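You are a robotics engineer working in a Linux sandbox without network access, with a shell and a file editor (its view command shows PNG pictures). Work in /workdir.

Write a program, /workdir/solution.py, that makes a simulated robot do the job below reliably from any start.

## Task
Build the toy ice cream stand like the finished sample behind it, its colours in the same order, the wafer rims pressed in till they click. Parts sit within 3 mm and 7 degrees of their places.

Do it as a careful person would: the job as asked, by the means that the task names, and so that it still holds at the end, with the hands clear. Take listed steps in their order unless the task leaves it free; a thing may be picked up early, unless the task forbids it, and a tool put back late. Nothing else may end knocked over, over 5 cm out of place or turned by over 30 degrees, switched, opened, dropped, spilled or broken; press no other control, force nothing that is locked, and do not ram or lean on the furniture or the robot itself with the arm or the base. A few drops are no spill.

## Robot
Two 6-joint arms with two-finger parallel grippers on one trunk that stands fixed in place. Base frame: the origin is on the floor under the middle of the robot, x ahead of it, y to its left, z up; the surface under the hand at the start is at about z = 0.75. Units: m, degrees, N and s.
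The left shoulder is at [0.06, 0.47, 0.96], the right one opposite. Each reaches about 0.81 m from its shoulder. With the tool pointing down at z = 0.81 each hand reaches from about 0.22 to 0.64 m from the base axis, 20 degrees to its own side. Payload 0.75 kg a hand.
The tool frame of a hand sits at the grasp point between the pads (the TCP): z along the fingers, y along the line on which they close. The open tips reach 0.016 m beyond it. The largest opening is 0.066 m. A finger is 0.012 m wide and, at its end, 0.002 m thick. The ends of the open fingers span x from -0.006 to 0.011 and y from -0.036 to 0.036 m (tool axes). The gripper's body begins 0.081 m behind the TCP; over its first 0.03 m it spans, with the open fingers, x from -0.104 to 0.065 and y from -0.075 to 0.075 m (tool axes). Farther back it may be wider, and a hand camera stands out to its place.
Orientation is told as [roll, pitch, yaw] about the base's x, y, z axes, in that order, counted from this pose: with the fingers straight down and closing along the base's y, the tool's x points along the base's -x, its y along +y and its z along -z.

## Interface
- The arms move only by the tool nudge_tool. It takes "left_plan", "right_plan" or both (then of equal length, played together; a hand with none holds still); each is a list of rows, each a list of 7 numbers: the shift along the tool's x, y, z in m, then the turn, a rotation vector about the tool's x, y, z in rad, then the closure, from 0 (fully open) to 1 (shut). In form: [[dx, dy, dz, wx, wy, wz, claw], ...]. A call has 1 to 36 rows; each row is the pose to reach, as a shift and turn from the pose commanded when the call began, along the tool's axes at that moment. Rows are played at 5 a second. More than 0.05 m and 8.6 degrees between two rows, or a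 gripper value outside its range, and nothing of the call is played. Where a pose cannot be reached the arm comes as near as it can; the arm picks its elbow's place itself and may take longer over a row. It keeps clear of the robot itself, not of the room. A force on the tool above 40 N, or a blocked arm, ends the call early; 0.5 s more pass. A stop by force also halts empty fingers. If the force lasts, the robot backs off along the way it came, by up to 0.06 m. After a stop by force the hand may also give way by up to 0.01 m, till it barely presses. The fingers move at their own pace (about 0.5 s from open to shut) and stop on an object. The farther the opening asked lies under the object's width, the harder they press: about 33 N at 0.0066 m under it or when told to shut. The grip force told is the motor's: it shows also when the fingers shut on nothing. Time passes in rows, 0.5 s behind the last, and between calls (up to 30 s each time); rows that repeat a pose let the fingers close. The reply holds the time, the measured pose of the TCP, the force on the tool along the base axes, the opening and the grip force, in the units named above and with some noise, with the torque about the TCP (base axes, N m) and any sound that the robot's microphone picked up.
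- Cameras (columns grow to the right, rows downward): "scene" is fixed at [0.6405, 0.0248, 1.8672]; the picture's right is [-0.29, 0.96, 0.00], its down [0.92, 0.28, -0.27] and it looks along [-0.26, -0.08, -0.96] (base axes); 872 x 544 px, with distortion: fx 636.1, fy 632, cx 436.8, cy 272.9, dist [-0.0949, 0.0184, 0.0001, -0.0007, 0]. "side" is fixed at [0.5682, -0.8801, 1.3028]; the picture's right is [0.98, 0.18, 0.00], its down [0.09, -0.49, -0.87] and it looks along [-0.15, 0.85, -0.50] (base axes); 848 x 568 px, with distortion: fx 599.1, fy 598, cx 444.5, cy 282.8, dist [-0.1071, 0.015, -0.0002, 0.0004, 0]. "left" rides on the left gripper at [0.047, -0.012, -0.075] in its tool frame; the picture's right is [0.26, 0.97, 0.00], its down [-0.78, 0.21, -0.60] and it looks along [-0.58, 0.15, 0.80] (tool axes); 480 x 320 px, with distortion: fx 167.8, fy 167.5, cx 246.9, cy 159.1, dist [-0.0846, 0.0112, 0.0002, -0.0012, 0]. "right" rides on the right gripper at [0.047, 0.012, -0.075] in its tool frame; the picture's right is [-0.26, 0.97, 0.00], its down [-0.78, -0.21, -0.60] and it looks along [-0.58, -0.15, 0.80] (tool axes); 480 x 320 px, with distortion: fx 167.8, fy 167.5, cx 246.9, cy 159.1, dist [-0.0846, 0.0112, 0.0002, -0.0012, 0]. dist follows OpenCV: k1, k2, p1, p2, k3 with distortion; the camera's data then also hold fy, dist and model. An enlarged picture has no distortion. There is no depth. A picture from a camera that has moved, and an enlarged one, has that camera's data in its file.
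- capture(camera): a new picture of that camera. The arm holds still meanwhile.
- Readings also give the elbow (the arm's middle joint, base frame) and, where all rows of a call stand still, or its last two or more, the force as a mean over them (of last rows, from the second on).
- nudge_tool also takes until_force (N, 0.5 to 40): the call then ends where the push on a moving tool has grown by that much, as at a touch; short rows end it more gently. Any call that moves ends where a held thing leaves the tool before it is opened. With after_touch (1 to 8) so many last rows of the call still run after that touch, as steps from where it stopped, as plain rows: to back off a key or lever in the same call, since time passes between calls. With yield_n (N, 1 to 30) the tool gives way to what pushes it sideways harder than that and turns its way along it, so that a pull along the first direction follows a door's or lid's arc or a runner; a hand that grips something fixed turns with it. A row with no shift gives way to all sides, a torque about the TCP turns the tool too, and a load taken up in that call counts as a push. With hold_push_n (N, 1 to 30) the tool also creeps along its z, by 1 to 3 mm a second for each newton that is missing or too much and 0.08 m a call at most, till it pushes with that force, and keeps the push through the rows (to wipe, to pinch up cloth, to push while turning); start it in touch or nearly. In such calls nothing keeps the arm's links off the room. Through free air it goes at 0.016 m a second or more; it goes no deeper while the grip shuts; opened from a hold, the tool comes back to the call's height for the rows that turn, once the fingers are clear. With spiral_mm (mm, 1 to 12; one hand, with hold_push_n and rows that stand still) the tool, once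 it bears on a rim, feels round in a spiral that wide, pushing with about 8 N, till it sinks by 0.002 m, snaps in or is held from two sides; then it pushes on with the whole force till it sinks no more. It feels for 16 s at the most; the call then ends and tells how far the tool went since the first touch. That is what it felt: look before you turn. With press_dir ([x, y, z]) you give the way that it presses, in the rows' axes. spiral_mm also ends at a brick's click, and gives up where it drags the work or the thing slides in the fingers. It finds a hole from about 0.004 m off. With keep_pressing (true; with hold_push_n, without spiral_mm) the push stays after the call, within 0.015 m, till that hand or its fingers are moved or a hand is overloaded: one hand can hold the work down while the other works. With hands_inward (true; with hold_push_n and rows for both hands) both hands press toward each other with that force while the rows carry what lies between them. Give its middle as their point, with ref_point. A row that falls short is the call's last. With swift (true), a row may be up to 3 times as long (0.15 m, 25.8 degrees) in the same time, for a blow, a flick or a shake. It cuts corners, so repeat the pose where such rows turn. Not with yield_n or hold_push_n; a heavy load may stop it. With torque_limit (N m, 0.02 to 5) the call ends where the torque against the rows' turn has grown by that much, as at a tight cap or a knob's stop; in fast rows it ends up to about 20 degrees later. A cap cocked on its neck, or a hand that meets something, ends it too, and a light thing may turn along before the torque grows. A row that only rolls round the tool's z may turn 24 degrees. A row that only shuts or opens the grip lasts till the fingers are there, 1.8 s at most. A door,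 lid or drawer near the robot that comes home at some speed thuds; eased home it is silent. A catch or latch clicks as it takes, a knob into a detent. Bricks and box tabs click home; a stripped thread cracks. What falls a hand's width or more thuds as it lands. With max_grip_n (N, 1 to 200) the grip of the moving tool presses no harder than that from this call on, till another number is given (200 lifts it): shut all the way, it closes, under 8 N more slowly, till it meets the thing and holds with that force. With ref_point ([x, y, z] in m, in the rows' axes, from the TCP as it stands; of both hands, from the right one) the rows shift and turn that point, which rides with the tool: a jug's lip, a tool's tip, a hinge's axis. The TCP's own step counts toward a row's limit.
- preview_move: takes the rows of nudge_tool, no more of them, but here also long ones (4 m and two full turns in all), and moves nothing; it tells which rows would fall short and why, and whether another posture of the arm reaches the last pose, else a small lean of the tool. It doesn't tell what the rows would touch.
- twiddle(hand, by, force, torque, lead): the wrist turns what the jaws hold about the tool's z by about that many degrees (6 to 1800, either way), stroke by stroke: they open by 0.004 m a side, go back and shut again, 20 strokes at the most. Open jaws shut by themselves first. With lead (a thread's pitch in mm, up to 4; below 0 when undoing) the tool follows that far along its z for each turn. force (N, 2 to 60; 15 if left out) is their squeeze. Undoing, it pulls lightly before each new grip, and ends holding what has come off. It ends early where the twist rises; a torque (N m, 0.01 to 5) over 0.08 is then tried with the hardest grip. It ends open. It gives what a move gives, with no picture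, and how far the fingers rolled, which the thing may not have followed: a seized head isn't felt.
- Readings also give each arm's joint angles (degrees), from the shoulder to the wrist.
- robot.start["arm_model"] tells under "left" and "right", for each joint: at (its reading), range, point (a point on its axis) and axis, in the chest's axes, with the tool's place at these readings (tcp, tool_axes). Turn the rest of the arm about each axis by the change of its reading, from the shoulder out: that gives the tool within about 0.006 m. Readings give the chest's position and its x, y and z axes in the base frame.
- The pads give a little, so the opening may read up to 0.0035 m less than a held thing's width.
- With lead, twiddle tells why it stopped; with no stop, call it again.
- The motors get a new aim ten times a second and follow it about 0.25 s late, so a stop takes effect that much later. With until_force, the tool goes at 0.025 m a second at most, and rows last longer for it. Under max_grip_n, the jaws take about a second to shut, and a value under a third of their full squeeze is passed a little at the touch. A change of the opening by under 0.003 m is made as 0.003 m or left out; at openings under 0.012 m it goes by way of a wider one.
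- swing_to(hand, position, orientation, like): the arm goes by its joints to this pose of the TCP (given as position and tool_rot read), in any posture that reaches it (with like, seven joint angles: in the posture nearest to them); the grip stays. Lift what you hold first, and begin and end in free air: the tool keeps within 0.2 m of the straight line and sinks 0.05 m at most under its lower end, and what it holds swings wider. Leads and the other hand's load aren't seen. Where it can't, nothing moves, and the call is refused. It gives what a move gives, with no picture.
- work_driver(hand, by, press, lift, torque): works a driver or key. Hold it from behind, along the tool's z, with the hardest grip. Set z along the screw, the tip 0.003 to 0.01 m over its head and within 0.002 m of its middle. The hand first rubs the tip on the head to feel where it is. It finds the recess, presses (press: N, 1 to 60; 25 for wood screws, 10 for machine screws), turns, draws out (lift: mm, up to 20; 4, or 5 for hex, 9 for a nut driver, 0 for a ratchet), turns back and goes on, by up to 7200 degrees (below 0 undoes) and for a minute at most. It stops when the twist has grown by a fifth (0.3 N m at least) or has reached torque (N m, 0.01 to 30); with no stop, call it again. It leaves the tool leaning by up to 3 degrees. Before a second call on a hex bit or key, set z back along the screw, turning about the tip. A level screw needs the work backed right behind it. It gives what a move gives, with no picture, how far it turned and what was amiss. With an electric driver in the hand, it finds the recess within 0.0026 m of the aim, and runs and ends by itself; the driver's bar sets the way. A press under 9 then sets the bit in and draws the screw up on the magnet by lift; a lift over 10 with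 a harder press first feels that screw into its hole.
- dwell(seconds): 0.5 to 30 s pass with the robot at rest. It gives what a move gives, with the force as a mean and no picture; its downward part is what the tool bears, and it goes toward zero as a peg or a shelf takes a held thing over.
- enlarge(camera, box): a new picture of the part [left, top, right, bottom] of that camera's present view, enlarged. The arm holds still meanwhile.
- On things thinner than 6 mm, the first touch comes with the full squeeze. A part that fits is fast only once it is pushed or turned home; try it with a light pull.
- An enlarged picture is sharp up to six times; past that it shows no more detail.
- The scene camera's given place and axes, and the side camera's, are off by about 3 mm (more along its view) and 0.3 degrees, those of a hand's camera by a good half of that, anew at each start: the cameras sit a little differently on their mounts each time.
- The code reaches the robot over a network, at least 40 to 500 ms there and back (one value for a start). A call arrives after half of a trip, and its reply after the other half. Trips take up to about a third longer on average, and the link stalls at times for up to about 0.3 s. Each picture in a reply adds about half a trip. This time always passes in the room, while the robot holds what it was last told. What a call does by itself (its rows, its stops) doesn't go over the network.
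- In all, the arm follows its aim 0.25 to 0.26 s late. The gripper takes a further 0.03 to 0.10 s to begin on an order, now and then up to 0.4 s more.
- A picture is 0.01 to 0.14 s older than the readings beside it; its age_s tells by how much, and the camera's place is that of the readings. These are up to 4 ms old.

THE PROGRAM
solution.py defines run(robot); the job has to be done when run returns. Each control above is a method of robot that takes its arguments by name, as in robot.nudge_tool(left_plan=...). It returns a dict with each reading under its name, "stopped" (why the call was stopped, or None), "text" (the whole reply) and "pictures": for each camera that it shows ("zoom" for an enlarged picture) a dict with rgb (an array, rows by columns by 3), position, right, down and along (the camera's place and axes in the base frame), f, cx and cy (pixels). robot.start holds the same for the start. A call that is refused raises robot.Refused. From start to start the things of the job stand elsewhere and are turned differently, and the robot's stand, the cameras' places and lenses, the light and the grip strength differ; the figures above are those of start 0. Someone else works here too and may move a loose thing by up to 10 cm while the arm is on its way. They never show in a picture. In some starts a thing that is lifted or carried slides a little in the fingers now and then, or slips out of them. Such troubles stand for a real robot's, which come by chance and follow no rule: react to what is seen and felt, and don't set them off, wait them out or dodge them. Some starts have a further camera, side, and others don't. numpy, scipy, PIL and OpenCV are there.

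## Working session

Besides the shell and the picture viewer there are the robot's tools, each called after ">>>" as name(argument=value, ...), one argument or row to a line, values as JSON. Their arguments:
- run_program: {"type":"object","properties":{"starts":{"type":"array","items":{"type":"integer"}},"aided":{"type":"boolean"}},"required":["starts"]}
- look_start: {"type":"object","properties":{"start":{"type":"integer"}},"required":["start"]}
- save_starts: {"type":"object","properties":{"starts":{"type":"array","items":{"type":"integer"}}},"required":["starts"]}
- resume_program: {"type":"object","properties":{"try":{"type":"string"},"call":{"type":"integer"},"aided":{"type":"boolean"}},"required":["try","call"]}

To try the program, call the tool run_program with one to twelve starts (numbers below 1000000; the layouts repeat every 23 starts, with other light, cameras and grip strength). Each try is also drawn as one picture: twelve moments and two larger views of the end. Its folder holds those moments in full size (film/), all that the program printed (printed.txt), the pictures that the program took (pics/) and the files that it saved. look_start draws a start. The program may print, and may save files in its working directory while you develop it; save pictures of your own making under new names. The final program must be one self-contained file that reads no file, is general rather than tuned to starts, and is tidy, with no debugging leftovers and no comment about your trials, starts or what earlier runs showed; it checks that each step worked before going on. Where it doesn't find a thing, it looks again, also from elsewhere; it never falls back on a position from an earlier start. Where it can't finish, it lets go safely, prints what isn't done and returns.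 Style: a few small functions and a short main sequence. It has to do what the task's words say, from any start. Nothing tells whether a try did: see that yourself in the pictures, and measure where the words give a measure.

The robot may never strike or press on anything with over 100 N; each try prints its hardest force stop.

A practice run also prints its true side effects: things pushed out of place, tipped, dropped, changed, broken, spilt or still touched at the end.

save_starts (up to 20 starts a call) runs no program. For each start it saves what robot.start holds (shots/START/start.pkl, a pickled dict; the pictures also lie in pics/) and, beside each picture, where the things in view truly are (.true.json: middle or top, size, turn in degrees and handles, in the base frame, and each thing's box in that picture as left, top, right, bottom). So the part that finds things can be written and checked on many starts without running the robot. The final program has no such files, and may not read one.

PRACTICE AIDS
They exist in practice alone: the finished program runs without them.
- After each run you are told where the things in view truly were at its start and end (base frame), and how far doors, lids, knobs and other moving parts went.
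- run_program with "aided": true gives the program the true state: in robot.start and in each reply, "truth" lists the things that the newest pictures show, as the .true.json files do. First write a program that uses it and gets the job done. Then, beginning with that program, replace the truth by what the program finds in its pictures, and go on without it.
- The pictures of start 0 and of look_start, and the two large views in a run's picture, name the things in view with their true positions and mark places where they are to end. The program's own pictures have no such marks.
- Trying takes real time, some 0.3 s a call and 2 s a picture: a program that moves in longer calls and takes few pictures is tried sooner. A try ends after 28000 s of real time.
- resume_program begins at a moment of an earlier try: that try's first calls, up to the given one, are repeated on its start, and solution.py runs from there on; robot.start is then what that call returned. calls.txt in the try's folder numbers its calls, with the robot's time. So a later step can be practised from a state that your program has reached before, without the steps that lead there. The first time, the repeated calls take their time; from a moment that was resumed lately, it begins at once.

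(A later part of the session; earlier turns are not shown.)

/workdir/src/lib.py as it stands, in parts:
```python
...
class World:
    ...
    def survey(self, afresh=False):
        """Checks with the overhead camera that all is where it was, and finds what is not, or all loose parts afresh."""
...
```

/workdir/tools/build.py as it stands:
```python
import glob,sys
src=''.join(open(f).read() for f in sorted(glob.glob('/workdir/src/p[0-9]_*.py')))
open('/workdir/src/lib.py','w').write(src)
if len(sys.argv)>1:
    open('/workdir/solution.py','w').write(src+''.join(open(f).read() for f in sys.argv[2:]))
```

```bash
cd /workdir && python tools/build.py x dev/hooks.py dev/x11.py && tail -5 solution.py && cat src/p2_pictures.py
```

```text
    print(*[l[:150] for l in buf.getvalue().split('\n') if l.startswith(('Trying','Not done','The stand','Cut short','A ','  File','Trace')) or 'Error' in l][-8:],sep='\n')
    print('END calls',SPY.n,'clock',SPY.clock,'cpu %.0f'%(time.process_time()-t0))
def experiment(robot):
    DROP.update(pillar=1,deck=1,cone=1,rim=1,scoop=1,p=.7,rng=np.random.default_rng(int(abs(robot.start['left_position'][2])*1e4+abs(robot.start['pictures']['scene']['position'][0])*1e5)))
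    _run(robot)


# ---------------------------------------------------------------- pictures

# log(red/green), log(blue/green) and log brightness against the table's; spread of the brightness below and above
PALETTE = {
    'table': (0, 0, 0, .6, .15), 'shade': (-.03, .1, -1.2, .7, .5), 'mat': (-.24, .03, -.1, .5, .3),
    'white': (-.05, .1, .25, .12, .3), 'teal': (-.8, .17, -.5, .6, .4), 'red': (.95, -.03, -.85, .6, .4),
    'brown': (.42, -.15, -1.1, 1., .25), 'tan': (.15, -.27, -.18, .3, .25), 'wood': (.2, -.19, -.55, .6, .17),
    'pink': (.46, .3, -.15, .6, .3), 'green': (-.45, -.24, -.25, .45, .3), 'purple': (.24, .73, -.45, .6, .4),
    'toy': (-.66, -.52, -.8, .6, .3), 'yellow': (.08, -1.1, -.5, .6, .4),
    'pale red': (.45, .07, -.5, .3, .2), 'pale brown': (.24, 0, -.9, .5, .25),
}
BACKGROUND = ('table', 'shade', 'mat')


def kindred(colour):
    return {'tan': ('tan', 'wood'), 'wood': ('tan', 'wood'), 'red': ('red', 'pale red'), 'brown': ('brown', 'pale brown'),
            'any': FLAVOURS}.get(colour, (colour,))


def colour_shares(rgb, table):
    """For each pixel, how likely it is to be of each colour of the palette."""
    rel = np.log(rgb + 3) - np.log(table + 3).astype(np.float32)
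    u, v, bright = rel[..., 0] - rel[..., 1], rel[..., 2] - rel[..., 1], rel.mean(-1)
    grain = .035 + 1.2 / (rgb.mean(-1) + 8)
    odds = {}
    for name, (cu, cv, level, below, above) in PALETTE.items():
        size = float(np.hypot(cu, cv))
        a, b = (cu / size, cv / size) if size else (1, 0)
        along, across = grain + .2 * size, grain + .07 * size
        far = (((u - cu) * a + (v - cv) * b) / along) ** 2 + (((v - cv) * a - (u - cu) * b) / across) ** 2
        far += ((bright - level) / np.where(bright < level, np.float32(below), np.float32(above))) ** 2
        odds[name] = (1 + far / 8) ** -5.5 / (along * across * (below + above))
    total = sum(odds.values())
    return {name: share / total for name, share in odds.items()}


class View:
    """A picture.  T is its camera's pose, q the joint angles of a hand camera's arm, blind what the fingers hide."""

    def __init__(self, picture, camera=None):
        self.rgb = picture['rgb'].astype(np.float32)
        self.size = np.array(self.rgb.shape[1::-1])
        U, _, Vt = np.linalg.svd(np.c_[picture['right'], picture['down'], picture['along']])
        self.T = pose(U @ Vt, picture['position'])
        self.focal = np.array([picture['f'], picture.get('fy', picture['f'])])
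        self.centre = np.array([picture['cx'], picture['cy']])
        self.dist = np.array(picture.get('dist', np.zeros(5)), float)
        self.camera, self.q = camera, None
        self.table, self.blind, self.memory = camera and camera.table, np.zeros(self.rgb.shape[:2], np.uint8), {}

    @property
    def eye(self):
        return self.T[:3, 3]

    def project(self, points):
        Q = (points - self.eye) @ self.T[:3, :3]
        depth = np.maximum(Q[..., 2], 1e-3)
        x, y = np.clip(Q[..., 0] / depth, -3, 3), np.clip(Q[..., 1] / depth, -3, 3)
        r = x * x + y * y
        k1, k2, p1, p2, _ = self.dist
        k = 1 + k1 * r + k2 * r * r
        bent = np.stack([x * k + 2 * p1 * x * y + p2 * (r + 2 * x * x), y * k + p1 * (r + 2 * y * y) + 2 * p2 * x * y], -1)
        return bent * self.focal + self.centre

    def ground(self, pixels, z):
        """The points at height z that these pixels show."""
        flat = (np.reshape(pixels, (-1, 1, 2)) - self.centre) / self.focal
        flat = cv2.undistortPoints(flat, np.eye(3), self.dist)[:, 0]
        rays = np.c_[flat, np.ones(len(flat))] @ self.T[:3, :3].T
        return self.eye + rays * ((z - self.eye[2]) / rays[:, 2])[:, None]

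    def shows(self, pixels, margin=3):
        inside = ((pixels > margin) & (pixels < self.size - 1 - margin)).all(-1)
        return inside & (self.lookup(self.blind, pixels) == 0)

    def lookup(self, image, pixels):
        index = np.clip(np.round(pixels), 0, self.size - 1).astype(int)
        return image[index[..., 1], index[..., 0]]

    def scale(self, point):
        """Pixels to the metre at this point."""
        return self.focal[0] / norm(point - self.eye)

    def share(self, *colours):
        """How likely each pixel is to be of one of these colours."""
        if 'shares' not in self.memory:
            self.memory['shares'] = colour_shares(cv2.GaussianBlur(self.rgb, (0, 0), .7), self.table)
        if colours not in self.memory:
            self.memory[colours] = sum(self.memory['shares'][colour] for colour in colours)
        return self.memory[colours]

    def around(self, pixel, factor, size):
        """A smaller view, scaled by factor, with this pixel in its middle."""
        part = copy.copy(self)
        part.size = np.array(size)
        offset = part.size // 2 - pixel * factor
        part.focal, part.centre = self.focal * factor, self.centre * factor + offset
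        part.blind = np.zeros(part.size[::-1], np.uint8)
        return part

    def lit(self, things):
        """Takes the colour of the bare table top as the measure of all colours, if enough of it shows."""
        grid = np.stack(np.meshgrid(np.arange(.26, .7, .012), np.arange(-.42, .42, .012), [TABLE]), -1).reshape(-1, 3)
        pixels = self.project(grid)
        colours = self.lookup(self.rgb, pixels[self.shows(pixels) & ~hidden(grid, self.eye, things, .01)])
        if self.table is not None:
            colours = colours[np.ptp(np.log((colours + 3) / self.table), axis=1) < .25]
        if len(colours) < 150:
            colours = self.rgb[self.blind == 0] if self.table is None else np.array([self.table])
        self.table = self.camera.table = np.median(colours[colours[:, 1] >= np.percentile(colours[:, 1], 35)], 0)
        return self

    def paint(self, solids, T, mask=None):
        """The mask of what these solids cover."""
        mask = np.zeros_like(self.blind) if mask is None else mask
        for solid in solids:
            points = apply(T, np.linspace(solid.edges[:, 0], solid.edges[:, 1], 4).reshape(-1, 3))
            points = points[(points - self.eye) @ self.T[:3, 2] > .005]
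            if len(points):
                cv2.fillConvexPoly(mask, cv2.convexHull(np.round(self.project(points) * 4).astype(np.int32)), 1, shift=2)
        return mask


def hidden(points, eye, things, grow=0.0):
    """Which of the points lie behind one of the things."""
    out = np.zeros(len(points), bool)
    for thing in things:
        back = inv(thing.T)
        P = apply(back, points)
        rays = apply(back, eye) - P
        length, rays = norm(rays), unit(rays)
        for solid in thing.shape.solids:
            nearest = P + rays * np.clip(((solid.middle - P) * rays).sum(1), 0, length)[:, None]
            i = np.flatnonzero(norm(nearest - solid.middle) < solid.radius + grow)
            if len(i):
                slope = rays[i] @ solid.normals.T
                t = (solid.offsets + grow - P[i] @ solid.normals.T) / np.where(np.abs(slope) < 1e-9, 1e-9, slope)
                out[i] |= np.where(slope < 0, t, 0).max(1) < np.minimum(np.where(slope >= 0, t, 9).min(1), length[i])
    return out


class Outline:
    """The edge points of a thing that a view should show: each with its pixel, its outward normal
    in the picture, and whether it borders on the background (else it is a crease)."""

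    def __init__(self, thing, view, others=()):
        shape, R = thing.shape, thing.T[:3, :3]
        sight = unit(apply(inv(thing.T), view.eye) - shape.points)
        facing = (sight[:, None] * shape.faces).sum(2)
        turning = facing.prod(1) < 0
        end_on = np.abs((sight * shape.along).sum(1)) > .985
        i = np.flatnonzero((turning | (shape.sharp & (facing.min(1) > .2)) | (thing.kind == 'base')) & ~end_on)
        i = i[view.shows(view.project(apply(thing.T, shape.points[i])))]
        points = apply(thing.T, shape.points[i])
        seen = ~hidden(points, view.eye, [thing], -.2 * MM) & ~hidden(points, view.eye, others, .7 * MM)
        i, self.points = i[seen], points[seen]
        self.pixels = view.project(self.points)
        along = view.project(self.points + shape.along[i] @ R.T * 1e-4) - self.pixels
        self.length = np.clip(norm(along) / 1e-4 / view.scale(self.points), 0, 1)
        outward = view.project(self.points + shape.faces[i].sum(1) @ R.T * 1e-4) - self.pixels
        normals = unit(along)[:, ::-1] * [1, -1]
        self.normals = normals * np.where((outward * normals).sum(1) < 0, -1, 1)[:, None]
        beyond = self.points + unit(self.points - view.eye) * .15
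        before_itself = hidden(beyond + unit(shape.faces[i].sum(1) @ R.T) * 2 * MM, view.eye, [thing])
        self.border = turning[i] & ~before_itself
        self.colours = kindred(thing.colour) + kindred('brown') * (thing.colour == 'red')
        if thing.kind == 'base':
            self.border[:] = True

    def measure(self, view, reach):
        """How far along each normal the edge truly lies, and how clearly it shows (0 to 1)."""
        steps = np.arange(-reach - 2.5, reach + 2.6, .5)
        sideways = self.normals[:, ::-1] * [1, -1]
        lines = (self.pixels[:, None] + steps[:, None] * self.normals[:, None]).astype(np.float32)

        def read(image, side=0):
            return cv2.remap(image, lines + side * sideways[:, None].astype(np.float32), None, cv2.INTER_LINEAR,
                             borderMode=cv2.BORDER_REPLICATE)

        profile = sum(read(view.rgb, side) for side in (-1, 0, 1)) / 3
        slope = norm(profile[:, 5:-2] - profile[:, 2:-5])
        own = read(view.share(*self.colours))
        inner, outer = np.maximum(own[:, :-7], own[:, 1:-6]), np.minimum(own[:, 7:], own[:, 6:-1])
        fitting = np.where(self.border[:, None], inner * (1 - .85 * outer), .5 * np.maximum(inner, outer) * (reach < 4))
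        places = (steps[3:-4] + steps[4:-3]) / 2
        left, mid, right = slope[:, :-2], slope[:, 1:-1], slope[:, 2:]
        clear = (mid >= np.maximum(left, right)) * (fitting[:, 1:-1] * mid ** 2 / (mid ** 2 + 12 ** 2))
        best = (clear * np.exp(-.5 * (places[1:-1] / (reach + 1)) ** 2) * mid ** .3).argmax(1)
        left, mid, right, clear = (a[np.arange(len(a)), best] for a in (left, mid, right, clear))
        return places[1:-1][best] + .25 * (left - right) / np.minimum(left - 2 * mid + right, -1e-6) * (clear > 0), clear


def edge_rows(thing, view, others, reach, motions):
    """One row for each edge point: how far the motions (each of size TINY) shift it in the picture, how far
    it is off, its weight, and whether it is on the border and shows clearly."""
    line = Outline(thing, view, [t for t in others if t is not thing])
    if not len(line.points):
        return np.zeros((0, len(motions) + 4))
    slopes = ((view.project(apply(motions, line.points)) - line.pixels) * line.normals).sum(2).T / TINY
    offsets, clear = line.measure(view, reach)
    density = np.clip(view.scale(line.points) * line.length * MM, .05, 1)
    return np.c_[slopes, offsets, clear * density, line.border, clear > .15]


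def best_step(rows, reach, spread, so_far):
    """The step that fits most of the rows, and which of them it fits."""
    J, offsets, weights = rows[:, :-4], rows[:, -4], rows[:, -3]
    x, prior = np.zeros(len(spread)), np.diag(1 / np.square(spread))
    for width in (reach, reach * .6, reach * .4, reach * .4):
        w = weights / (1 + ((offsets - J @ x) / width) ** 2) ** 2 / (.5 + .15 * reach) ** 2
        x = np.linalg.solve(J.T @ (J * w[:, None]) + prior, J.T @ (w * offsets) - prior @ so_far)
    return x, (np.abs(offsets - J @ x) < 1.2) & (rows[:, -1] > 0)


def align(things, views, frame, spread, others=(), reaches=(6, 4, 3, 2, 1.5), start=np.eye(4)):
    """The motion that lays the things' edges on those in the views; spread says how far it is expected to go,
    along and about the frame's axes.  Also returned: the share of their border that was found in place."""
    motion, jolts = start, frame @ twist(np.eye(6) * TINY) @ inv(frame)
    for reach in reaches:
        moved = [t.at(motion @ t.T) for t in things]
        rows = np.vstack([edge_rows(thing, view, moved + list(others), reach, jolts) for view in views for thing in moved])
        x, found = best_step(rows, reach, spread, untwist(inv(frame) @ motion @ frame))
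        motion = frame @ twist(x) @ inv(frame) @ motion
    return motion, (found * rows[:, -2]).sum() / max(rows[:, -2].sum(), 15)


def border_found(things, view, others):
    """How many points of the things' border the view shows in place, and how many it should."""
    rows = np.vstack([edge_rows(thing, view, things + list(others), 1.5, np.eye(4)[None]) for thing in things])
    return ((np.abs(rows[:, -4]) < 1.2) * rows[:, -2] * rows[:, -1]).sum(), max(rows[:, -2].sum(), 15)


def edges_found(thing, views, others):
    """The share of a thing's border and creases that the views show in place."""
    rows = np.vstack([edge_rows(thing, view, others, 1.5, np.eye(4)[None]) for view in views])
    weights = .5 + .5 * rows[:, -2]
    return ((np.abs(rows[:, -4]) < 1.2) * rows[:, -1] * weights).sum() / max(weights.sum(), 15)


def rough_align(things, view, frame, spread, others=(), rounds=4, tries=600):
    """A first guess for align where the things may be far off: the motion, among many drawn from
    the spread, that puts their colours inside their outlines and other colours outside."""
    best, width = np.zeros(6), np.array(spread, float)
    for _ in range(rounds):
        moved = [t.at(frame @ twist(best) @ inv(frame) @ t.T) for t in things]
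        draws = best + np.vstack([np.zeros(6), CHANCE.normal(size=(tries, 6)) * width])
        motions = frame @ twist(draws) @ inv(frame @ twist(best))
        score = -.3 * np.square(draws / spread).sum(1)
        for thing in moved:
            line = Outline(thing, view, [t for t in moved if t is not thing] + list(others))
            i = np.flatnonzero(line.border)
            i = i[::len(i) // 50 + 1]
            if len(i):
                blur = np.clip(norm(width[:3]) * view.scale(thing.middle) * .15 + norm(width[3:]) * 12, 1, 5)
                own = cv2.GaussianBlur(view.share(*line.colours), (0, 0), blur)
                pixels, step = view.project(apply(motions, line.points[i])), line.normals[i] * (1 + blur)
                gain = view.lookup(own, pixels - step) - view.lookup(own, pixels + step)
                score += (gain * view.shows(pixels)).sum(1)
        elite = draws[np.argsort(-score)[:12]]
        best, width = elite[0], np.maximum(elite.std(0) * .6, width * .4)
    return frame @ twist(best) @ inv(frame)
```

>>> run_program(
  starts=[100,101,102,103,104],
  aided=true,
)

```text
start 100: the program ran to its end; ended at 2061 s after 1116 calls; force stops 0; side effects: none; picture: runs/059_start100/film.png
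truly, at the start (base frame, m): stand base middle [0.572, 0.17, 0.758], turned 86.0 degrees; cone deck middle [0.417, 0.135, 0.755], turned -80.0 degrees; stand pillar middle [0.261, 0.166, 0.79], turned 4.0 degrees; stand pillar middle [0.318, -0.127, 0.79], turned 15.0 degrees; wafer cone middle [0.609, 0.594, 0.762], turned 94.0 degrees; ice cream scoop middle [0.44, -0.067, 0.776], turned -162.0 degrees; wafer cone middle [0.402, 0.303, 0.762], turned 47.0 degrees; ice cream scoop middle [0.642, -0.106, 0.776], turned 4.0 degrees; wafer cone middle [0.333, 0.22, 0.762], turned -177.0 degrees; ice cream scoop middle [0.634, -0.262, 0.776], turned 38.0 degrees; wafer rim middle [0.314, 0.466, 0.758], turned -99.0 degrees; wafer rim middle [0.41, 0.48, 0.758], turned -68.0 degrees; wafer rim middle [0.341, 0.371, 0.758], turned -45.0 degrees; peg board middle [0.537, -0.15, 0.759], turned -90.0 degrees; wooden cone stand middle [0.537, 0.45, 0.783], turned -90.0 degrees
truly, at the end (base frame, m): stand base middle [0.572, 0.17, 0.758], turned 86.0 degrees; cone deck middle [0.572, 0.17, 0.823], turned -93.0 degrees; stand pillar middle [0.579, 0.278, 0.794], turned -34.0 degrees; stand pillar middle [0.566, 0.062, 0.794], turned 146.0 degrees; wafer cone middle [0.568, 0.102, 0.811], turned 87.0 degrees; ice cream scoop middle [0.569, 0.102, 0.867], turned -143.0 degrees; wafer cone middle [0.576, 0.238, 0.811], turned 87.0 degrees; ice cream scoop middle [0.572, 0.17, 0.867], turned -138.0 degrees; wafer cone middle [0.572, 0.17, 0.811], turned 27.0 degrees; ice cream scoop middle [0.576, 0.238, 0.866], turned 178.0 degrees; wafer rim middle [0.576, 0.238, 0.846], turned -153.0 degrees; wafer rim middle [0.572, 0.17, 0.846], turned -33.0 degrees; wafer rim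 middle [0.568, 0.102, 0.846], turned -153.0 degrees; wheel axle middle [0.307, -0.69, 0.772], turned -86.0 degrees; crocodile tail middle [0.324, -0.5, 0.77], turned -94.0 degrees; wheel axle middle [0.307, -0.785, 0.772], turned -95.0 degrees
Trying again: test drop of the pillar
Trying again: test drop of the deck
Trying again: test drop of the cone
Trying again: the cone cannot be put in its place the way it is held
Trying again: test drop of the rim
Trying again: test drop of the scoop
The stand is built.
END calls 1116 clock 2059.5 cpu 229

start 101: the program ran to its end; ended at 2163 s after 996 calls; force stops 0; side effects: none; picture: runs/059_start101/film.png
truly, at the start (base frame, m): stand base middle [0.517, -0.07, 0.758], turned -90.0 degrees; cone deck middle [0.364, -0.043, 0.755], turned 70.0 degrees; stand pillar middle [0.62, -0.206, 0.79], turned -125.0 degrees; stand pillar middle [0.465, -0.299, 0.79], turned 45.0 degrees; wafer cone middle [0.404, 0.251, 0.762], turned -150.0 degrees; ice cream scoop middle [0.694, -0.569, 0.774], turned 12.0 degrees; wafer cone middle [0.297, 0.199, 0.767], turned 10.0 degrees; ice cream scoop middle [0.602, -0.27, 0.773], turned 64.0 degrees; wafer cone middle [0.49, 0.093, 0.762], turned -106.0 degrees; ice cream scoop middle [0.369, -0.329, 0.776], turned -64.0 degrees; wafer rim middle [0.404, 0.36, 0.758], turned -176.0 degrees; wafer rim middle [0.332, 0.248, 0.758], turned -71.0 degrees; wafer rim middle [0.353, 0.164, 0.758], turned -55.0 degrees; wooden cone stand middle [0.537, 0.25, 0.783], turned -90.0 degrees; peg board middle [0.593, -0.364, 0.759], turned -62.0 degrees
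truly, at the end (base frame, m): stand base middle [0.505, -0.077, 0.758], turned -92.0 degrees; cone deck middle [0.505, -0.076, 0.823], turned -92.0 degrees; stand pillar middle [0.501, -0.184, 0.794], turned -92.0 degrees; stand pillar middle [0.509, 0.032, 0.794], turned -92.0 degrees; wafer cone middle [0.503, -0.144, 0.811], turned -92.0 degrees; ice cream scoop middle [0.591, -0.021, 0.775], turned -98.0 degrees; wafer cone middle [0.505, -0.076, 0.811], turned -32.0 degrees; ice cream scoop middle [0.505, -0.076, 0.867], turned 113.0 degrees; wafer cone middle [0.508, -0.008, 0.811], turned 88.0 degrees; ice cream scoop middle [0.503, -0.143, 0.866], turned -54.0 degrees; wafer rim middle [0.505, -0.076, 0.846], turned -155.0 degrees; wafer rim middle [0.508, -0.008, 0.846], turned -32.0 degrees; wafer rim middle [0.503, -0.144, 0.846], turned -33.0 degrees; crocodile tail middle [0.324, -0.7, 0.77], turned -94.0 degrees; crocodile back middle [0.427, -0.69, 0.768], turned -88.0 degrees; end cap middle [0.458, 0.685, 0.76], turned -90.0 degrees
Trying again: no part that is needed is found within reach
Trying again: no part that is needed is found within reach
Trying again: no part that is needed is found within reach
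Trying again: no part that is needed is found within reach
Trying again: no part that is needed is found within reach
Trying again: no part that is needed is found within reach
Trying again: no part that is needed is found within reach
Not done: scoop 1
END calls 996 clock 2162.7 cpu 412

start 102: the program ran to its end; ended at 1020 s after 486 calls; force stops 0; side effects: none; picture: runs/059_start102/film.png
truly, at the start (base frame, m): stand base middle [0.507, -0.05, 0.758], turned -90.0 degrees; cone deck middle [0.633, -0.152, 0.755], turned 92.0 degrees; stand pillar middle [0.368, -0.399, 0.79], turned -32.0 degrees; stand pillar middle [0.391, -0.014, 0.79], turned 123.0 degrees; wafer cone middle [0.637, 0.045, 0.762], turned 53.0 degrees; ice cream scoop middle [0.567, -0.551, 0.776], turned -153.0 degrees; wafer cone middle [0.429, 0.019, 0.762], turned -138.0 degrees; ice cream scoop middle [0.452, -0.334, 0.776], turned 78.0 degrees; wafer cone middle [0.357, 0.38, 0.762], turned 132.0 degrees; ice cream scoop middle [0.335, -0.112, 0.776], turned -112.0 degrees; wafer rim middle [0.433, 0.349, 0.758], turned -104.0 degrees; wafer rim middle [0.318, 0.167, 0.758], turned -174.0 degrees; wafer rim middle [0.406, 0.181, 0.758], turned -63.0 degrees; wooden cone stand middle [0.537, 0.25, 0.783], turned -90.0 degrees; approved sample middle [0.752, -0.05, 0.846], turned -90.0 degrees
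truly, at the end (base frame, m): stand base middle [0.507, -0.052, 0.758], turned -89.0 degrees; cone deck middle [0.575, -0.042, 0.765], turned 95.0 degrees; stand pillar middle [0.508, -0.16, 0.794], turned 91.0 degrees; stand pillar middle [0.506, 0.056, 0.794], turned 91.0 degrees; wafer cone middle [0.283, 0.247, 0.762], turned 149.0 degrees; ice cream scoop middle [0.567, -0.551, 0.776], turned -153.0 degrees; wafer cone middle [0.414, 0.022, 0.762], turned -147.0 degrees; ice cream scoop middle [0.452, -0.334, 0.776], turned 78.0 degrees; wafer cone middle [0.357, 0.38, 0.762], turned 132.0 degrees; ice cream scoop middle [0.335, -0.112, 0.776], turned -112.0 degrees; wafer rim middle [0.433, 0.349, 0.758], turned -104.0 degrees; wafer rim middle [0.318, 0.167, 0.758], turned -174.0 degrees; wafer rim middle [0.406, 0.181, 0.758], turned -63.0 degrees; crocodile tail middle [0.324, -0.7, 0.77], turned -94.0 degrees; crocodile back middle [0.427, -0.69, 0.768], turned -88.0 degrees; end cap middle [0.458, 0.685, 0.76], turned -90.0 degrees
Trying again: no part that is needed is found within reach
Trying again: no part that is needed is found within reach
Trying again: no part that is needed is found within reach
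Trying again: no part that is needed is found within reach
Trying again: no part that is needed is found within reach
Trying again: no part that is needed is found within reach
Trying again: no part that is needed is found within reach
Not done: deck 2, cone 1, cone 2, cone 3, rim 1, rim 2, rim 3, scoop 1, scoop 2, scoop 3, click of rim 1, click of rim 2, click of rim 3
END calls 486 clock 983.9 cpu 273

start 103: the program ran to its end; ended at 2876 s after 1378 calls; force stops 0; side effects: none; picture: runs/059_start103/film.png
truly, at the start (base frame, m): stand base middle [0.558, -0.029, 0.758], turned -98.0 degrees; cone deck middle [0.428, -0.056, 0.755], turned -84.0 degrees; stand pillar middle [0.662, -0.128, 0.79], turned 158.0 degrees; stand pillar middle [0.291, -0.213, 0.79], turned 77.0 degrees; wafer cone middle [0.309, 0.231, 0.771], turned 51.0 degrees; ice cream scoop middle [0.653, -0.443, 0.776], turned -54.0 degrees; wafer cone middle [0.629, 0.216, 0.762], turned 135.0 degrees; ice cream scoop middle [0.436, -0.359, 0.776], turned -26.0 degrees; wafer cone middle [0.641, 0.03, 0.77], turned -89.0 degrees; ice cream scoop middle [0.509, -0.245, 0.776], turned 43.0 degrees; wafer rim middle [0.503, 0.404, 0.758], turned 35.0 degrees; wafer rim middle [0.362, 0.244, 0.758], turned -91.0 degrees; wafer rim middle [0.586, 0.231, 0.758], turned -86.0 degrees; peg board middle [0.587, -0.3, 0.759], turned -90.0 degrees; wooden cone stand middle [0.717, 0.28, 0.783], turned -107.0 degrees
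truly, at the end (base frame, m): stand base middle [0.555, -0.029, 0.758], turned -97.0 degrees; cone deck middle [0.555, -0.029, 0.823], turned -97.0 degrees; stand pillar middle [0.542, -0.136, 0.794], turned -157.0 degrees; stand pillar middle [0.568, 0.078, 0.794], turned 143.0 degrees; wafer cone middle [0.555, -0.029, 0.811], turned -37.0 degrees; ice cream scoop middle [0.653, -0.443, 0.776], turned -54.0 degrees; wafer cone middle [0.547, -0.097, 0.811], turned 143.0 degrees; ice cream scoop middle [0.436, -0.359, 0.776], turned -26.0 degrees; wafer cone middle [0.564, 0.038, 0.811], turned -37.0 degrees; ice cream scoop middle [0.509, -0.245, 0.776], turned 43.0 degrees; wafer rim middle [0.547, -0.097, 0.846], turned -38.0 degrees; wafer rim middle [0.555, -0.029, 0.846], turned 24.0 degrees; wafer rim middle [0.584, 0.231, 0.758], turned -86.0 degrees; crocodile tail middle [0.374, -0.65, 0.77], turned -94.0 degrees; crocodile back middle [0.477, -0.64, 0.768], turned -88.0 degrees; wheel axle middle [0.357, -0.84, 0.772], turned -86.0 degrees
Trying again: the cone is not where it was
Trying again: the cone is not where it was
Trying again: the cone is not where it was
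Trying again: the cone is not where it was
Trying again: the cone is not where it was
Trying again: the cone is not where it was
Trying again: the cone is not where it was
Not done: cone 2, rim 1, scoop 1, scoop 2, scoop 3, click of rim 1
END calls 1378 clock 2875.7 cpu 404

start 104: the program ran to its end; ended at 3150 s after 1578 calls; force stops 0; side effects: none; picture: runs/059_start104/film.png
truly, at the start (base frame, m): stand base middle [0.527, 0.054, 0.758], turned -88.0 degrees; cone deck middle [0.382, 0.045, 0.755], turned 90.0 degrees; stand pillar middle [0.445, -0.112, 0.79], turned -61.0 degrees; stand pillar middle [0.294, 0.018, 0.79], turned -27.0 degrees; wafer cone middle [0.558, 0.209, 0.762], turned 87.0 degrees; ice cream scoop middle [0.316, -0.18, 0.776], turned -166.0 degrees; wafer cone middle [0.589, 0.499, 0.762], turned 109.0 degrees; ice cream scoop middle [0.636, 0.094, 0.776], turned 168.0 degrees; wafer cone middle [0.381, 0.016, 0.772], turned -176.0 degrees; ice cream scoop middle [0.418, -0.259, 0.776], turned 3.0 degrees; wafer rim middle [0.337, 0.431, 0.758], turned -75.0 degrees; wafer rim middle [0.342, 0.291, 0.758], turned -108.0 degrees; wafer rim middle [0.429, 0.272, 0.758], turned -88.0 degrees; wooden cone stand middle [0.545, 0.355, 0.783], turned -88.0 degrees; peg board middle [0.537, -0.25, 0.759], turned -90.0 degrees
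truly, at the end (base frame, m): stand base middle [0.527, 0.056, 0.758], turned -87.0 degrees; cone deck middle [0.526, 0.056, 0.823], turned 93.0 degrees; stand pillar middle [0.533, -0.052, 0.794], turned -27.0 degrees; stand pillar middle [0.521, 0.164, 0.794], turned 93.0 degrees; wafer cone middle [0.522, 0.124, 0.811], turned -27.0 degrees; ice cream scoop middle [0.523, 0.124, 0.867], turned 64.0 degrees; wafer cone middle [0.53, -0.012, 0.811], turned -27.0 degrees; ice cream scoop middle [0.526, 0.056, 0.867], turned 60.0 degrees; wafer cone middle [0.526, 0.056, 0.811], turned 93.0 degrees; ice cream scoop middle [0.418, -0.259, 0.776], turned 3.0 degrees; wafer rim middle [0.612, 0.036, 0.758], turned -7.0 degrees; wafer rim middle [0.526, 0.056, 0.846], turned 33.0 degrees; wafer rim middle [0.522, 0.124, 0.846], turned -147.0 degrees; crocodile tail middle [0.324, -0.6, 0.77], turned -94.0 degrees; crocodile back middle [0.427, -0.59, 0.768], turned -88.0 degrees; wheel axle middle [0.307, -0.79, 0.772], turned -86.0 degrees
Trying again: no part that is needed is found within reach
Trying again: no part that is needed is found within reach
Trying again: no part that is needed is found within reach
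Trying again: no part that is needed is found within reach
Trying again: no part that is needed is found within reach
Trying again: no part that is needed is found within reach
Trying again: no part that is needed is found within reach
Not done: rim 3, scoop 3, click of rim 3
END calls 1578 clock 3142.7 cpu 577
```

```bash
cd /workdir; for r in 101 102 104; do echo == $r; grep -n "DROP\|survey new\|Trying\|SHOVE" runs/059_start$r/log.txt | tail -22 | head -14 | cut -c1-200; done; echo == 103; grep -n "DROP\|survey new\|Trying\|PICK\|PUT\|left its" runs/059_start103/log.txt | tail -60 | head -44| cut -c1-170
```

```text
== 101
356:   #721 survey new: [] missing []
372:   #738 survey new: [] missing []
381:#753 DROP scoop [ 632.  -157.3  970.7]
383:Trying again: test drop of the scoop
386:   #800 survey new: [('scoop', [591.0, -23.0, 775.0], 138)] missing []
418:   #835 survey new: [] missing []
439:   #862 survey new: [] missing []
441:Trying again: no part that is needed is found within reach
442:   #864 survey new: [] missing []
444:Trying again: no part that is needed is found within reach
445:   #866 survey new: [] missing []
447:Trying again: no part that is needed is found within reach
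450:   #908 survey new: [('scoop', [591.0, -24.0, 775.0], 138)] missing []
452:Trying again: no part that is needed is found within reach
== 102
32:#120 DROP pillar [458.8  15.  871.6]
34:Trying again: test drop of the pillar
37:   #168 survey new: [('pillar', [342.0, -39.0, 762.0], 90), ('cone', [420.0, 25.0, 762.0], 72)] missing []
54:   #198 survey new: [] missing []
80:   #232 survey new: [] missing []
104:   #263 survey new: [] missing []
115:#280 DROP deck [514.5 -50.  866.4]
117:Trying again: test drop of the deck
120:   #327 survey new: [('deck', [581.0, -39.0, 765.0], 163)] missing []
122:Trying again: no part that is needed is found within reach
123:   #329 survey new: [] missing []
125:Trying again: no part that is needed is found within reach
129:   #380 survey new: [('deck', [581.0, -39.0, 765.0], 163), ('scoop', [573.0, -548.0, 776.0], 0), ('scoop', [458.0, -332.0, 776.0], 0), ('scoop', [342.0, -109.0, 776.0], 0), ('cone', [420.0, 25.0, 
131:Trying again: no part that is needed is found within reach
== 104
530:   #1272 survey new: [('scoop', [412.0, 408.0, 774.0], 116), ('scoop', [289.0, 208.0, 776.0], 0), ('scoop', [424.0, -252.0, 776.0], 0), ('rim', [617.0, 43.0, 759.0], 179)] missing []
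535:Trying again: the scoop is not where it was
537:   #1324 survey new: [('scoop', [412.0, 408.0, 774.0], 117)] missing []
542:Trying again: the scoop is not where it was
546:   #1381 survey new: [('scoop', [412.0, 408.0, 774.0], 116), ('scoop', [289.0, 208.0, 776.0], 0), ('scoop', [424.0, -252.0, 776.0], 0), ('rim', [617.0, 43.0, 759.0], 179)] missing []
571:   #1412 survey new: [] missing []
594:   #1441 survey new: [] missing []
596:Trying again: no part that is needed is found within reach
597:   #1443 survey new: [] missing []
599:Trying again: no part that is needed is found within reach
600:   #1445 survey new: [] missing []
602:Trying again: no part that is needed is found within reach
604:   #1488 survey new: [('scoop', [424.0, -252.0, 776.0], 0), ('rim', [617.0, 43.0, 759.0], 179)] missing []
606:Trying again: no part that is needed is found within reach
== 103
202:   #498 survey new: [('deck', [328.0, -194.0, 755.0], 180)] missing []
204:#498 t=975 cpu=152 PICK deck teal [ 328.3 -194.1  755. ] tilt 180 right usual [ 68.    5.    0.    0.   -2.5 150. ] w 55.8 tool 30 q [  19.9   29.2  116.4   40.2   47
210:#511 PUT None [239.6 189.3 870.1]
223:   #572 survey new: [('deck', [280.0, 115.0, 755.0], 0)] missing []
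225:#572 t=1129 cpu=157 PICK deck teal [280.3 115.5 755.1] tilt 0 right usual [ 0  5  0  0 -1 30] w 55.8 tool 30 q [ 61.4  59.   55.   31.4  54.3 105.4]
234:#590 PUT base [560.3 -27.6 817.9]
254:   #614 survey new: [] missing []
256:#614 t=1188 cpu=169 PICK cone brown [634.3 218.1 761.3] tilt 72 left IMPROV [  0.   69.   -3.2   5.7   5.5 -64.2] w 48.2 tool 30 q [-17.9  48.8  73.4 -17.5  30.  -61.
263:#631 PUT None [370.   85.  750.8]
275:   #651 survey new: [] missing []
277:#651 t=1252 cpu=172 PICK cone brown [367.6  57.4 761.9] tilt 72 right usual [  0  69  30   0  10 -30] w 54.0 tool 42 q [50.5 43.6 91.2 67.5 25.7 85.2]
285:#666 PUT base [551.9 -95.5 775.9]
302:   #685 survey new: [] missing []
304:#685 t=1304 cpu=175 PICK cone brown [313.9 230.7 770.6] tilt 55 left usual [  0  69   0   0  10 -40] w 47.5 tool 24 q [-38.9  34.7  96.   -1.6  73.1 -68. ]
310:#698 PUT base [559.4 -27.2 775.9]
312:#700 DROP cone [558.2 -28.3 876.9]
314:Trying again: test drop of the cone
317:   #709 survey new: [('cone', [560.0, -28.0, 811.0], 0)] missing []
319:#709 t=1343 cpu=178 PICK cone brown [559.9 -28.  810.6] tilt 0 right usual [ 0 69  0  0 10 30] w 47.5 tool 30 q [  45.9   51.8   53.1  -16.8   47.6 -146.4]
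325:   #723 survey new: [] missing []
327:#723 t=1375 cpu=180 PICK cone brown [322.8 419.2 761.6] tilt 72 left usual [  0  69  30   0  10 -40] w 54.0 tool 32 q [-20.1  32.6 109.    9.6  69.3   8.3]
334:#737 PUT base [567.6  40.3 775.9]
351:   #756 survey new: [] missing []
353:#756 t=1419 cpu=183 PICK rim tan [507.4 405.5 758.5] tilt 0 left usual [  0.   12.7   0.    0.    8.  -50. ] w 50.9 tool 50 q [ -26.6   35.7  119.    95.    42.7 -147
359:#768 PUT base [551.  -94.7 837. ]
375:   #787 survey new: [] missing []
387:   #800 survey new: [] missing []
391:   #809 survey new: [] missing []
393:#809 t=1515 cpu=190 PICK rim tan [367.  244.2 758.5] tilt 0 left usual [ 0.  12.7  0.   0.   8.  40. ] w 50.9 tool 40 q [-20.9  42.7  94.6 -30.4  73.5 -34.4]
399:#822 PUT base [560.6 -26.8 837.3]
409:#835 DROP rim [562.6 -28.3 880.4]
411:Trying again: test drop of the rim
413:A cone has left its place.
417:   #886 survey new: [('rim', [561.0, -27.0, 848.0], 1), ('cone', [184.0, -200.0, 771.0], 89)] missing []
419:#886 t=1667 cpu=211 PICK rim tan [561.2 -27.5 847.7] tilt 1 right usual [ 0.  12.7  0.   0.   5.  30. ] w 50.9 tool 31 q [ 35.1  56.8  41.4  24.1  61.1 126.3]
427:   #942 survey new: [('cone', [168.0, -228.0, 769.0], 80)] missing []
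445:   #1001 survey new: [('cone', [176.0, -219.0, 779.0], 89)] missing []
447:#1001 t=1927 cpu=236 PICK cone brown [ 176.5 -218.7  778.6] tilt 89 right IMPROV [ 0.  69.   9.5  9.4  9.8 70.1] w 50.3 tool 29 q [  51.4   26.3  117.7   12.9   62.6 
449:Trying again: the cone is not where it was
451:   #1051 survey new: [('cone', [180.0, -215.0, 779.0], 91)] missing []
453:#1051 t=2052 cpu=245 PICK cone brown [ 179.9 -215.1  779.1] tilt 91 right usual [  0  69   0   0  10 -60] w 47.5 tool 31 q [ 41.3  23.6 125.6  30.6  53.5  43.6]
455:Trying again: the cone is not where it was
457:   #1101 survey new: [('cone', [182.0, -206.0, 770.0], 89)] missing []
459:#1101 t=2163 cpu=259 PICK cone brown [ 182.1 -206.1  770.2] tilt 89 right IMPROV [  0.   69.  -25.9  -9.   10.  -61.5] w 53.2 tool 27 q [ 43.   23.  127.2  32.1  47.6
```

```bash
cd /workdir && for r in 101 102 103 104; do ls runs/059_start$r/d*survey.jpg | tail -1; done; python - <<'E'
import glob,cv2,numpy as np
ims=[cv2.imread(sorted(glob.glob(f'runs/059_start{r}/d*survey.jpg'))[-1]) for r in (101,102,103,104)]
ims=[cv2.resize(i,(900,600)) for i in ims]
cv2.imwrite('v/a.png',np.vstack([np.hstack(ims[:2]),np.hstack(ims[2:])]))
E
```

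```text
runs/059_start101/d0996_survey.jpg
runs/059_start102/d0486_survey.jpg
runs/059_start103/d1371_survey.jpg
runs/059_start104/d1578_survey.jpg
```

View /workdir/v/a.png

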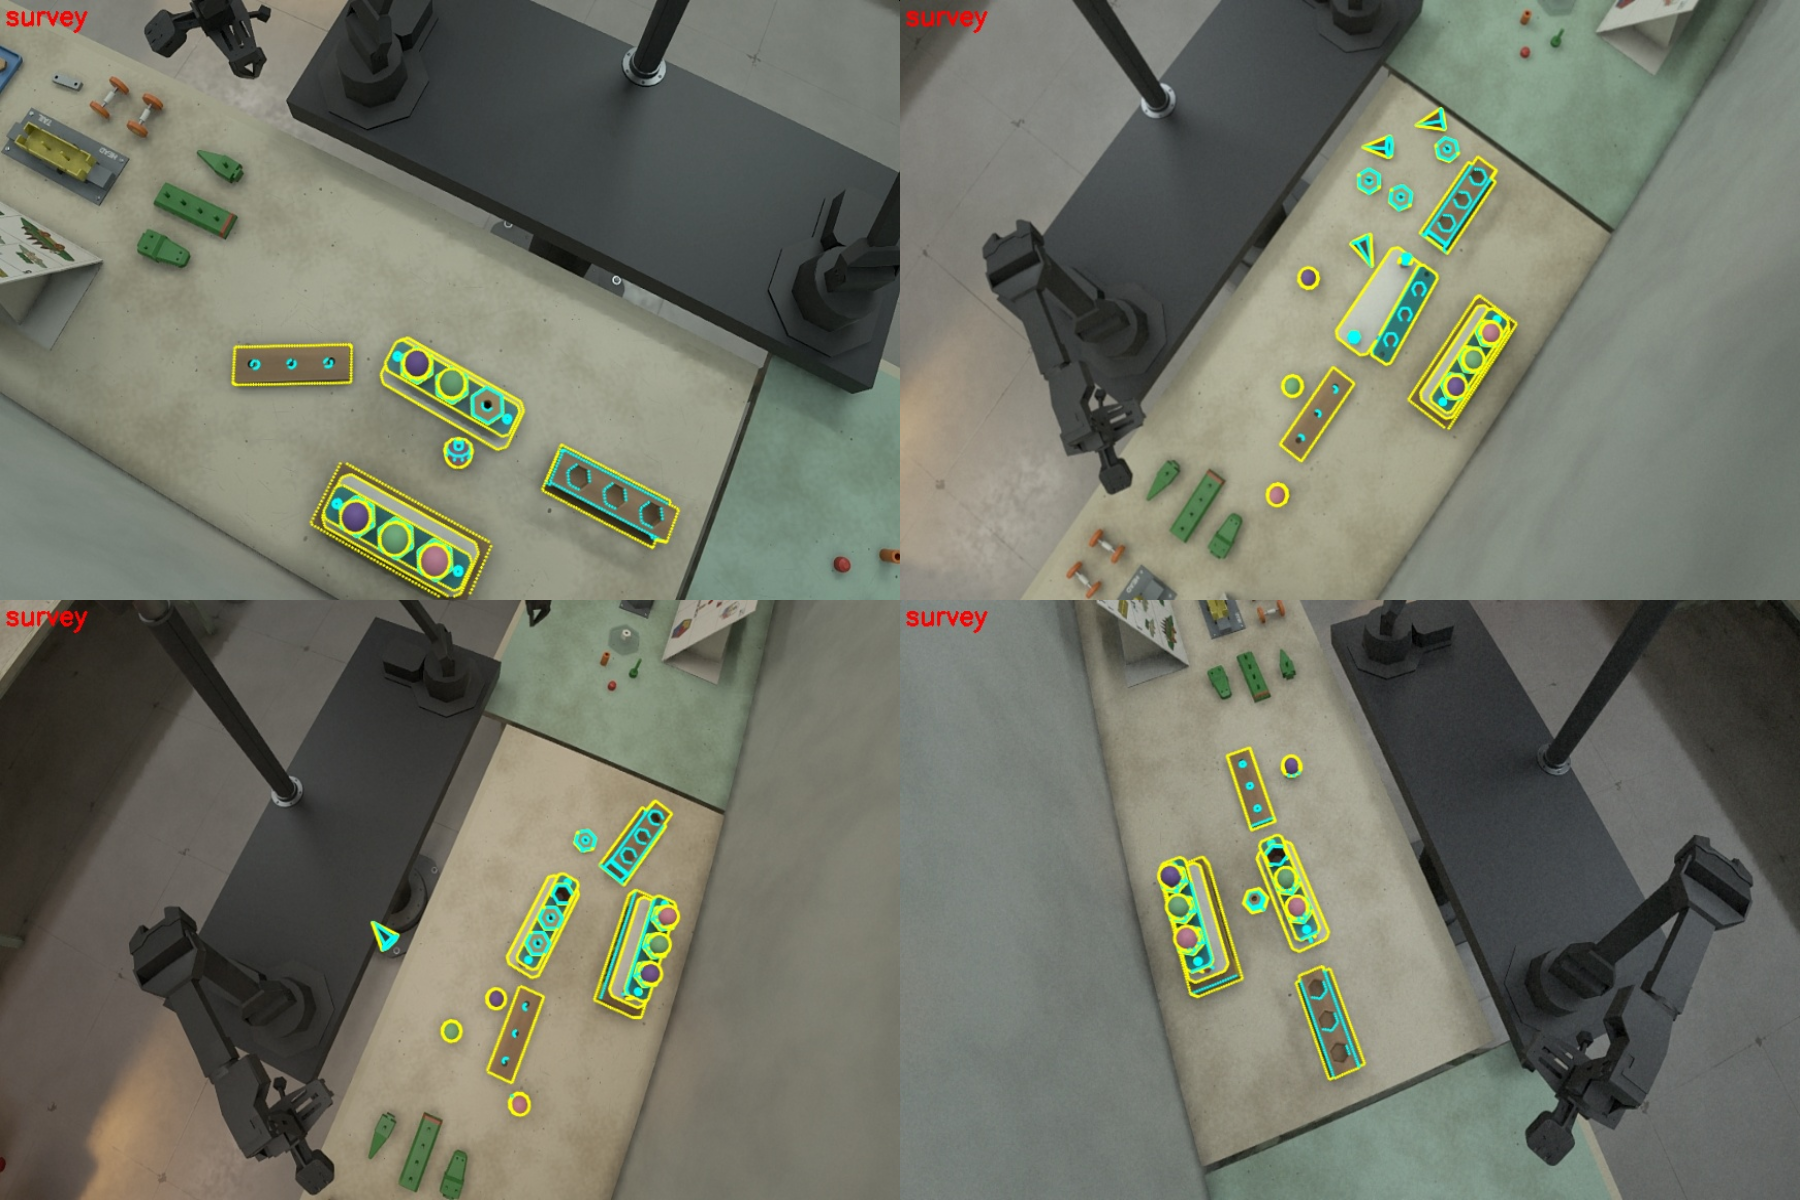

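```bash
cd /workdir && for f in $(grep -l "held thing left" runs/*/log.txt); do if ! grep -q "DROP" $f; then echo "== $f: $(tail -1 $f | cut -c1-60)"; grep -B4 -m1 "held thing left" $f | cut -c1-130; grep -A12 -m1 "held thing left" $f | grep -m1 "survey new" | cut -c1-160; fi; done; echo; echo slides; grep -H "in_hand.*FAR" runs/05[4-8]*/log.txt | cut -c1-170 | head -30
```

```text
== runs/031_start7/log.txt: The stand is built.
#195 t=351 cpu=65 PICK cone brown [200.1 182.3 785.5] tilt 180 left usual [   0   45   30    0    7 -140] w 41.6 tool 40 q [-50.6 
   #200 refit cone [-0.   0.1 -2. ][ 0.1 -0.  -0. ] share 0.98   ERR[-0.4  0.3 -1.4] -0.2 -
   #202 refit cone [ 0.1  0.5 -0.2][-0.4  0.   0.1] share 0.96   ERR[-0.4  0.6 -1.5] -0.5 -
   #205 shut 31.1
      #206 {} stopped in row 5 (left hand): the held thing left the tool; the commanded pose is now the measured one stopped in ro
   #215 survey new: [('cone', [196.0, 219.0, 786.0], 180)] missing []
== runs/032_start7/log.txt: A  dwell gap 26.8 [-0.3  0.3 11.6][ 0.2 -0.   0.1]
   #201 refit cone [ 0.   0.  -0.1][-0. -0. -0.] share 1.00   
   #204 shut 41.8
A force 5 gap 41.8 [-0.4  0.4 -0.2][ 0.1 -0.   0. ] 6.1
A  dwell gap 41.8 [-0.7  0.5  0. ][ 0.1 -0.   0. ] 5.8
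      #206 {} stopped in row 4 (left hand): the held thing left the tool; the commanded pose is now the measured one stopped in ro
== runs/033_start7/log.txt:    #261 refit cone [-0.3 34.7 -4. ][-2.8 -0.9  7.9] share 0.
   #217 refit cone [ 0.  -0.  -0.2][-0.  -0.  -0.1] share 1.00   
   #220 shut 20.9
A grip (0, 25, 0, 0, 6, -140) w 20.7 gap 20.9 [-0.9 -0.  -0.1][0.  0.2 0.2] 31.9
A  lift gap 2.2 [-2.4  0.4 29.1][ 0.1  0.6 -0. ]
      #222 {} stopped in row 3 (left hand): the held thing left the tool; the commanded pose is now the measured one stopped in ro
== runs/038_start59/log.txt: The stand is built.
   #211 refit deck [-0.1  0.  -0.1][ 0.  0. -0.] share 0.88   ERR[-0.4  0.4  0. ] 0.0 0.0
   #216 shut 55.1
   #218 in_hand gap 55.1/55.8 [-1.   0.4 -0.9][0.4 0.3 0.1] share 0.99  ERR[-0.2 -0.   1. ] -0.3 0.1
#218 PUT base [500.   37.6 817.9]
      #219 {} stopped in row 2 (left hand): the held thing left the tool; the commanded pose is now the measured one stopped in ro
   #226 survey new: [('deck', [317.0, 90.0, 755.0], 0)] missing []
== runs/042_start61/log.txt: A 0.0 25.1 408.2
A gap 0.0421
A 0.0308 6.2 399.8
      #2 {'max_grip_n': 200} stopped in row 2 (left hand): the held thing left the tool; the commanded pose is now the measured on
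== runs/049_start86/log.txt: Not done: deck 2, cone 1, cone 2, cone 3, rim 1, rim 2, rim 
   #176 shut (7,) 55.8
   #177 shut (200,) 55.5
   #179 in_hand gap 55.5/55.8 [ 0.1  0.9 -0.8][0.2 0.1 0.1] share 1.00  ERR[-0.4  0.   0.1] -0.6 0.1
#179 PUT base [507.7 -22.8 817.8]
      #181 {} stopped in row 5 (right hand): the held thing left the tool; the commanded pose is now the measured one stopped in r
   #189 survey new: [('deck', [481.0, 9.0, 755.0], 0), ('cone', [398.0, 59.0, 762.0], 72)] missing []
== runs/058_start98/log.txt: The stand is built.
   #179 shut (7,) 55.8
   #180 shut (200,) 55.4
   #182 in_hand gap 55.4/55.8 [ 0.5  0.9 -0. ][-0.  -0.   0.2] share 1.00  ERR[ 0.4 -0.3  0.3] -0.3 -0.0
#182 PUT base [509.   51.7 817.9]
      #184 {} stopped in row 12 (left hand): the held thing left the tool; the commanded pose is now the measured one stopped in r
   #229 survey new: [('deck', [369.0, 41.0, 764.0], 4)] missing []

slides
runs/054_start73/log.txt:   #623 in_hand gap 45.3/48.0 [ 1.   0.1 -0. ][-1.   6.5  1.2] share 0.86 FAR ERR[-2.  -1.3  0.5] 5.5 - !!
runs/054_start74/log.txt:   #513 in_hand gap 45.8/47.5 [-0.4 -0.3  0.9][ 1.2  0.  -0.4] share 0.80 FAR ERR[ 1.4 -1.9 -1.3] 0.5 0.9 !!
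runs/054_start77/log.txt:   #286 in_hand gap 52.0/54.0 [-0.1  0.3 -0.9][-2.8 -0.3  0.6] share 0.48 FAR ERR[ 0.3 -1.4  0.1] -0.4 -0.5
runs/055_start75/log.txt:   #218 in_hand gap 51.8/54.0 [-2.4  1.7  1.3][-0.3 -0.1 -0. ] share 0.96 FAR ERR[ 0.3 -0.8 -1.3] 0.8 -
runs/056_start85/log.txt:   #85 in_hand gap 40.3/50.0 [-5.9  2.1  0.9][ 9.  -1.9  9.8] share 0.53 FAR ERR[-0.3 -0.1 -0.4] 1.4 -
runs/056_start89/log.txt:   #200 in_hand gap 51.2/54.0 [-0.4  0.2  3.9][-0.5  8.2 -0.3] share 0.87 FAR ERR[ 1.5 -0.9 -1. ] 8.7 - !!
runs/057_start94/log.txt:   #340 in_hand gap 46.0/51.4 [ 0.3 -0.4 -1.5][-2.7  1.5 -1. ] share 0.82 FAR ERR[ 0.9 -0.  -1.4] 1.9 -
runs/057_start95/log.txt:   #342 in_hand gap 52.1/54.0 [-2.6 -0.3  4.7][ 0.6 -0.9  0. ] share 0.86 FAR ERR[ 3.2 -4.8 -1.3] 0.5 -3.7 !!
runs/058_start99/log.txt:   #366 in_hand gap 28.7/27.2 [ 6.5 -0.6 -5.1][-0.2 -8.9  0.8] share 0.72 FAR ERR[0.5 0.2 7. ] 2.7 - !!
```

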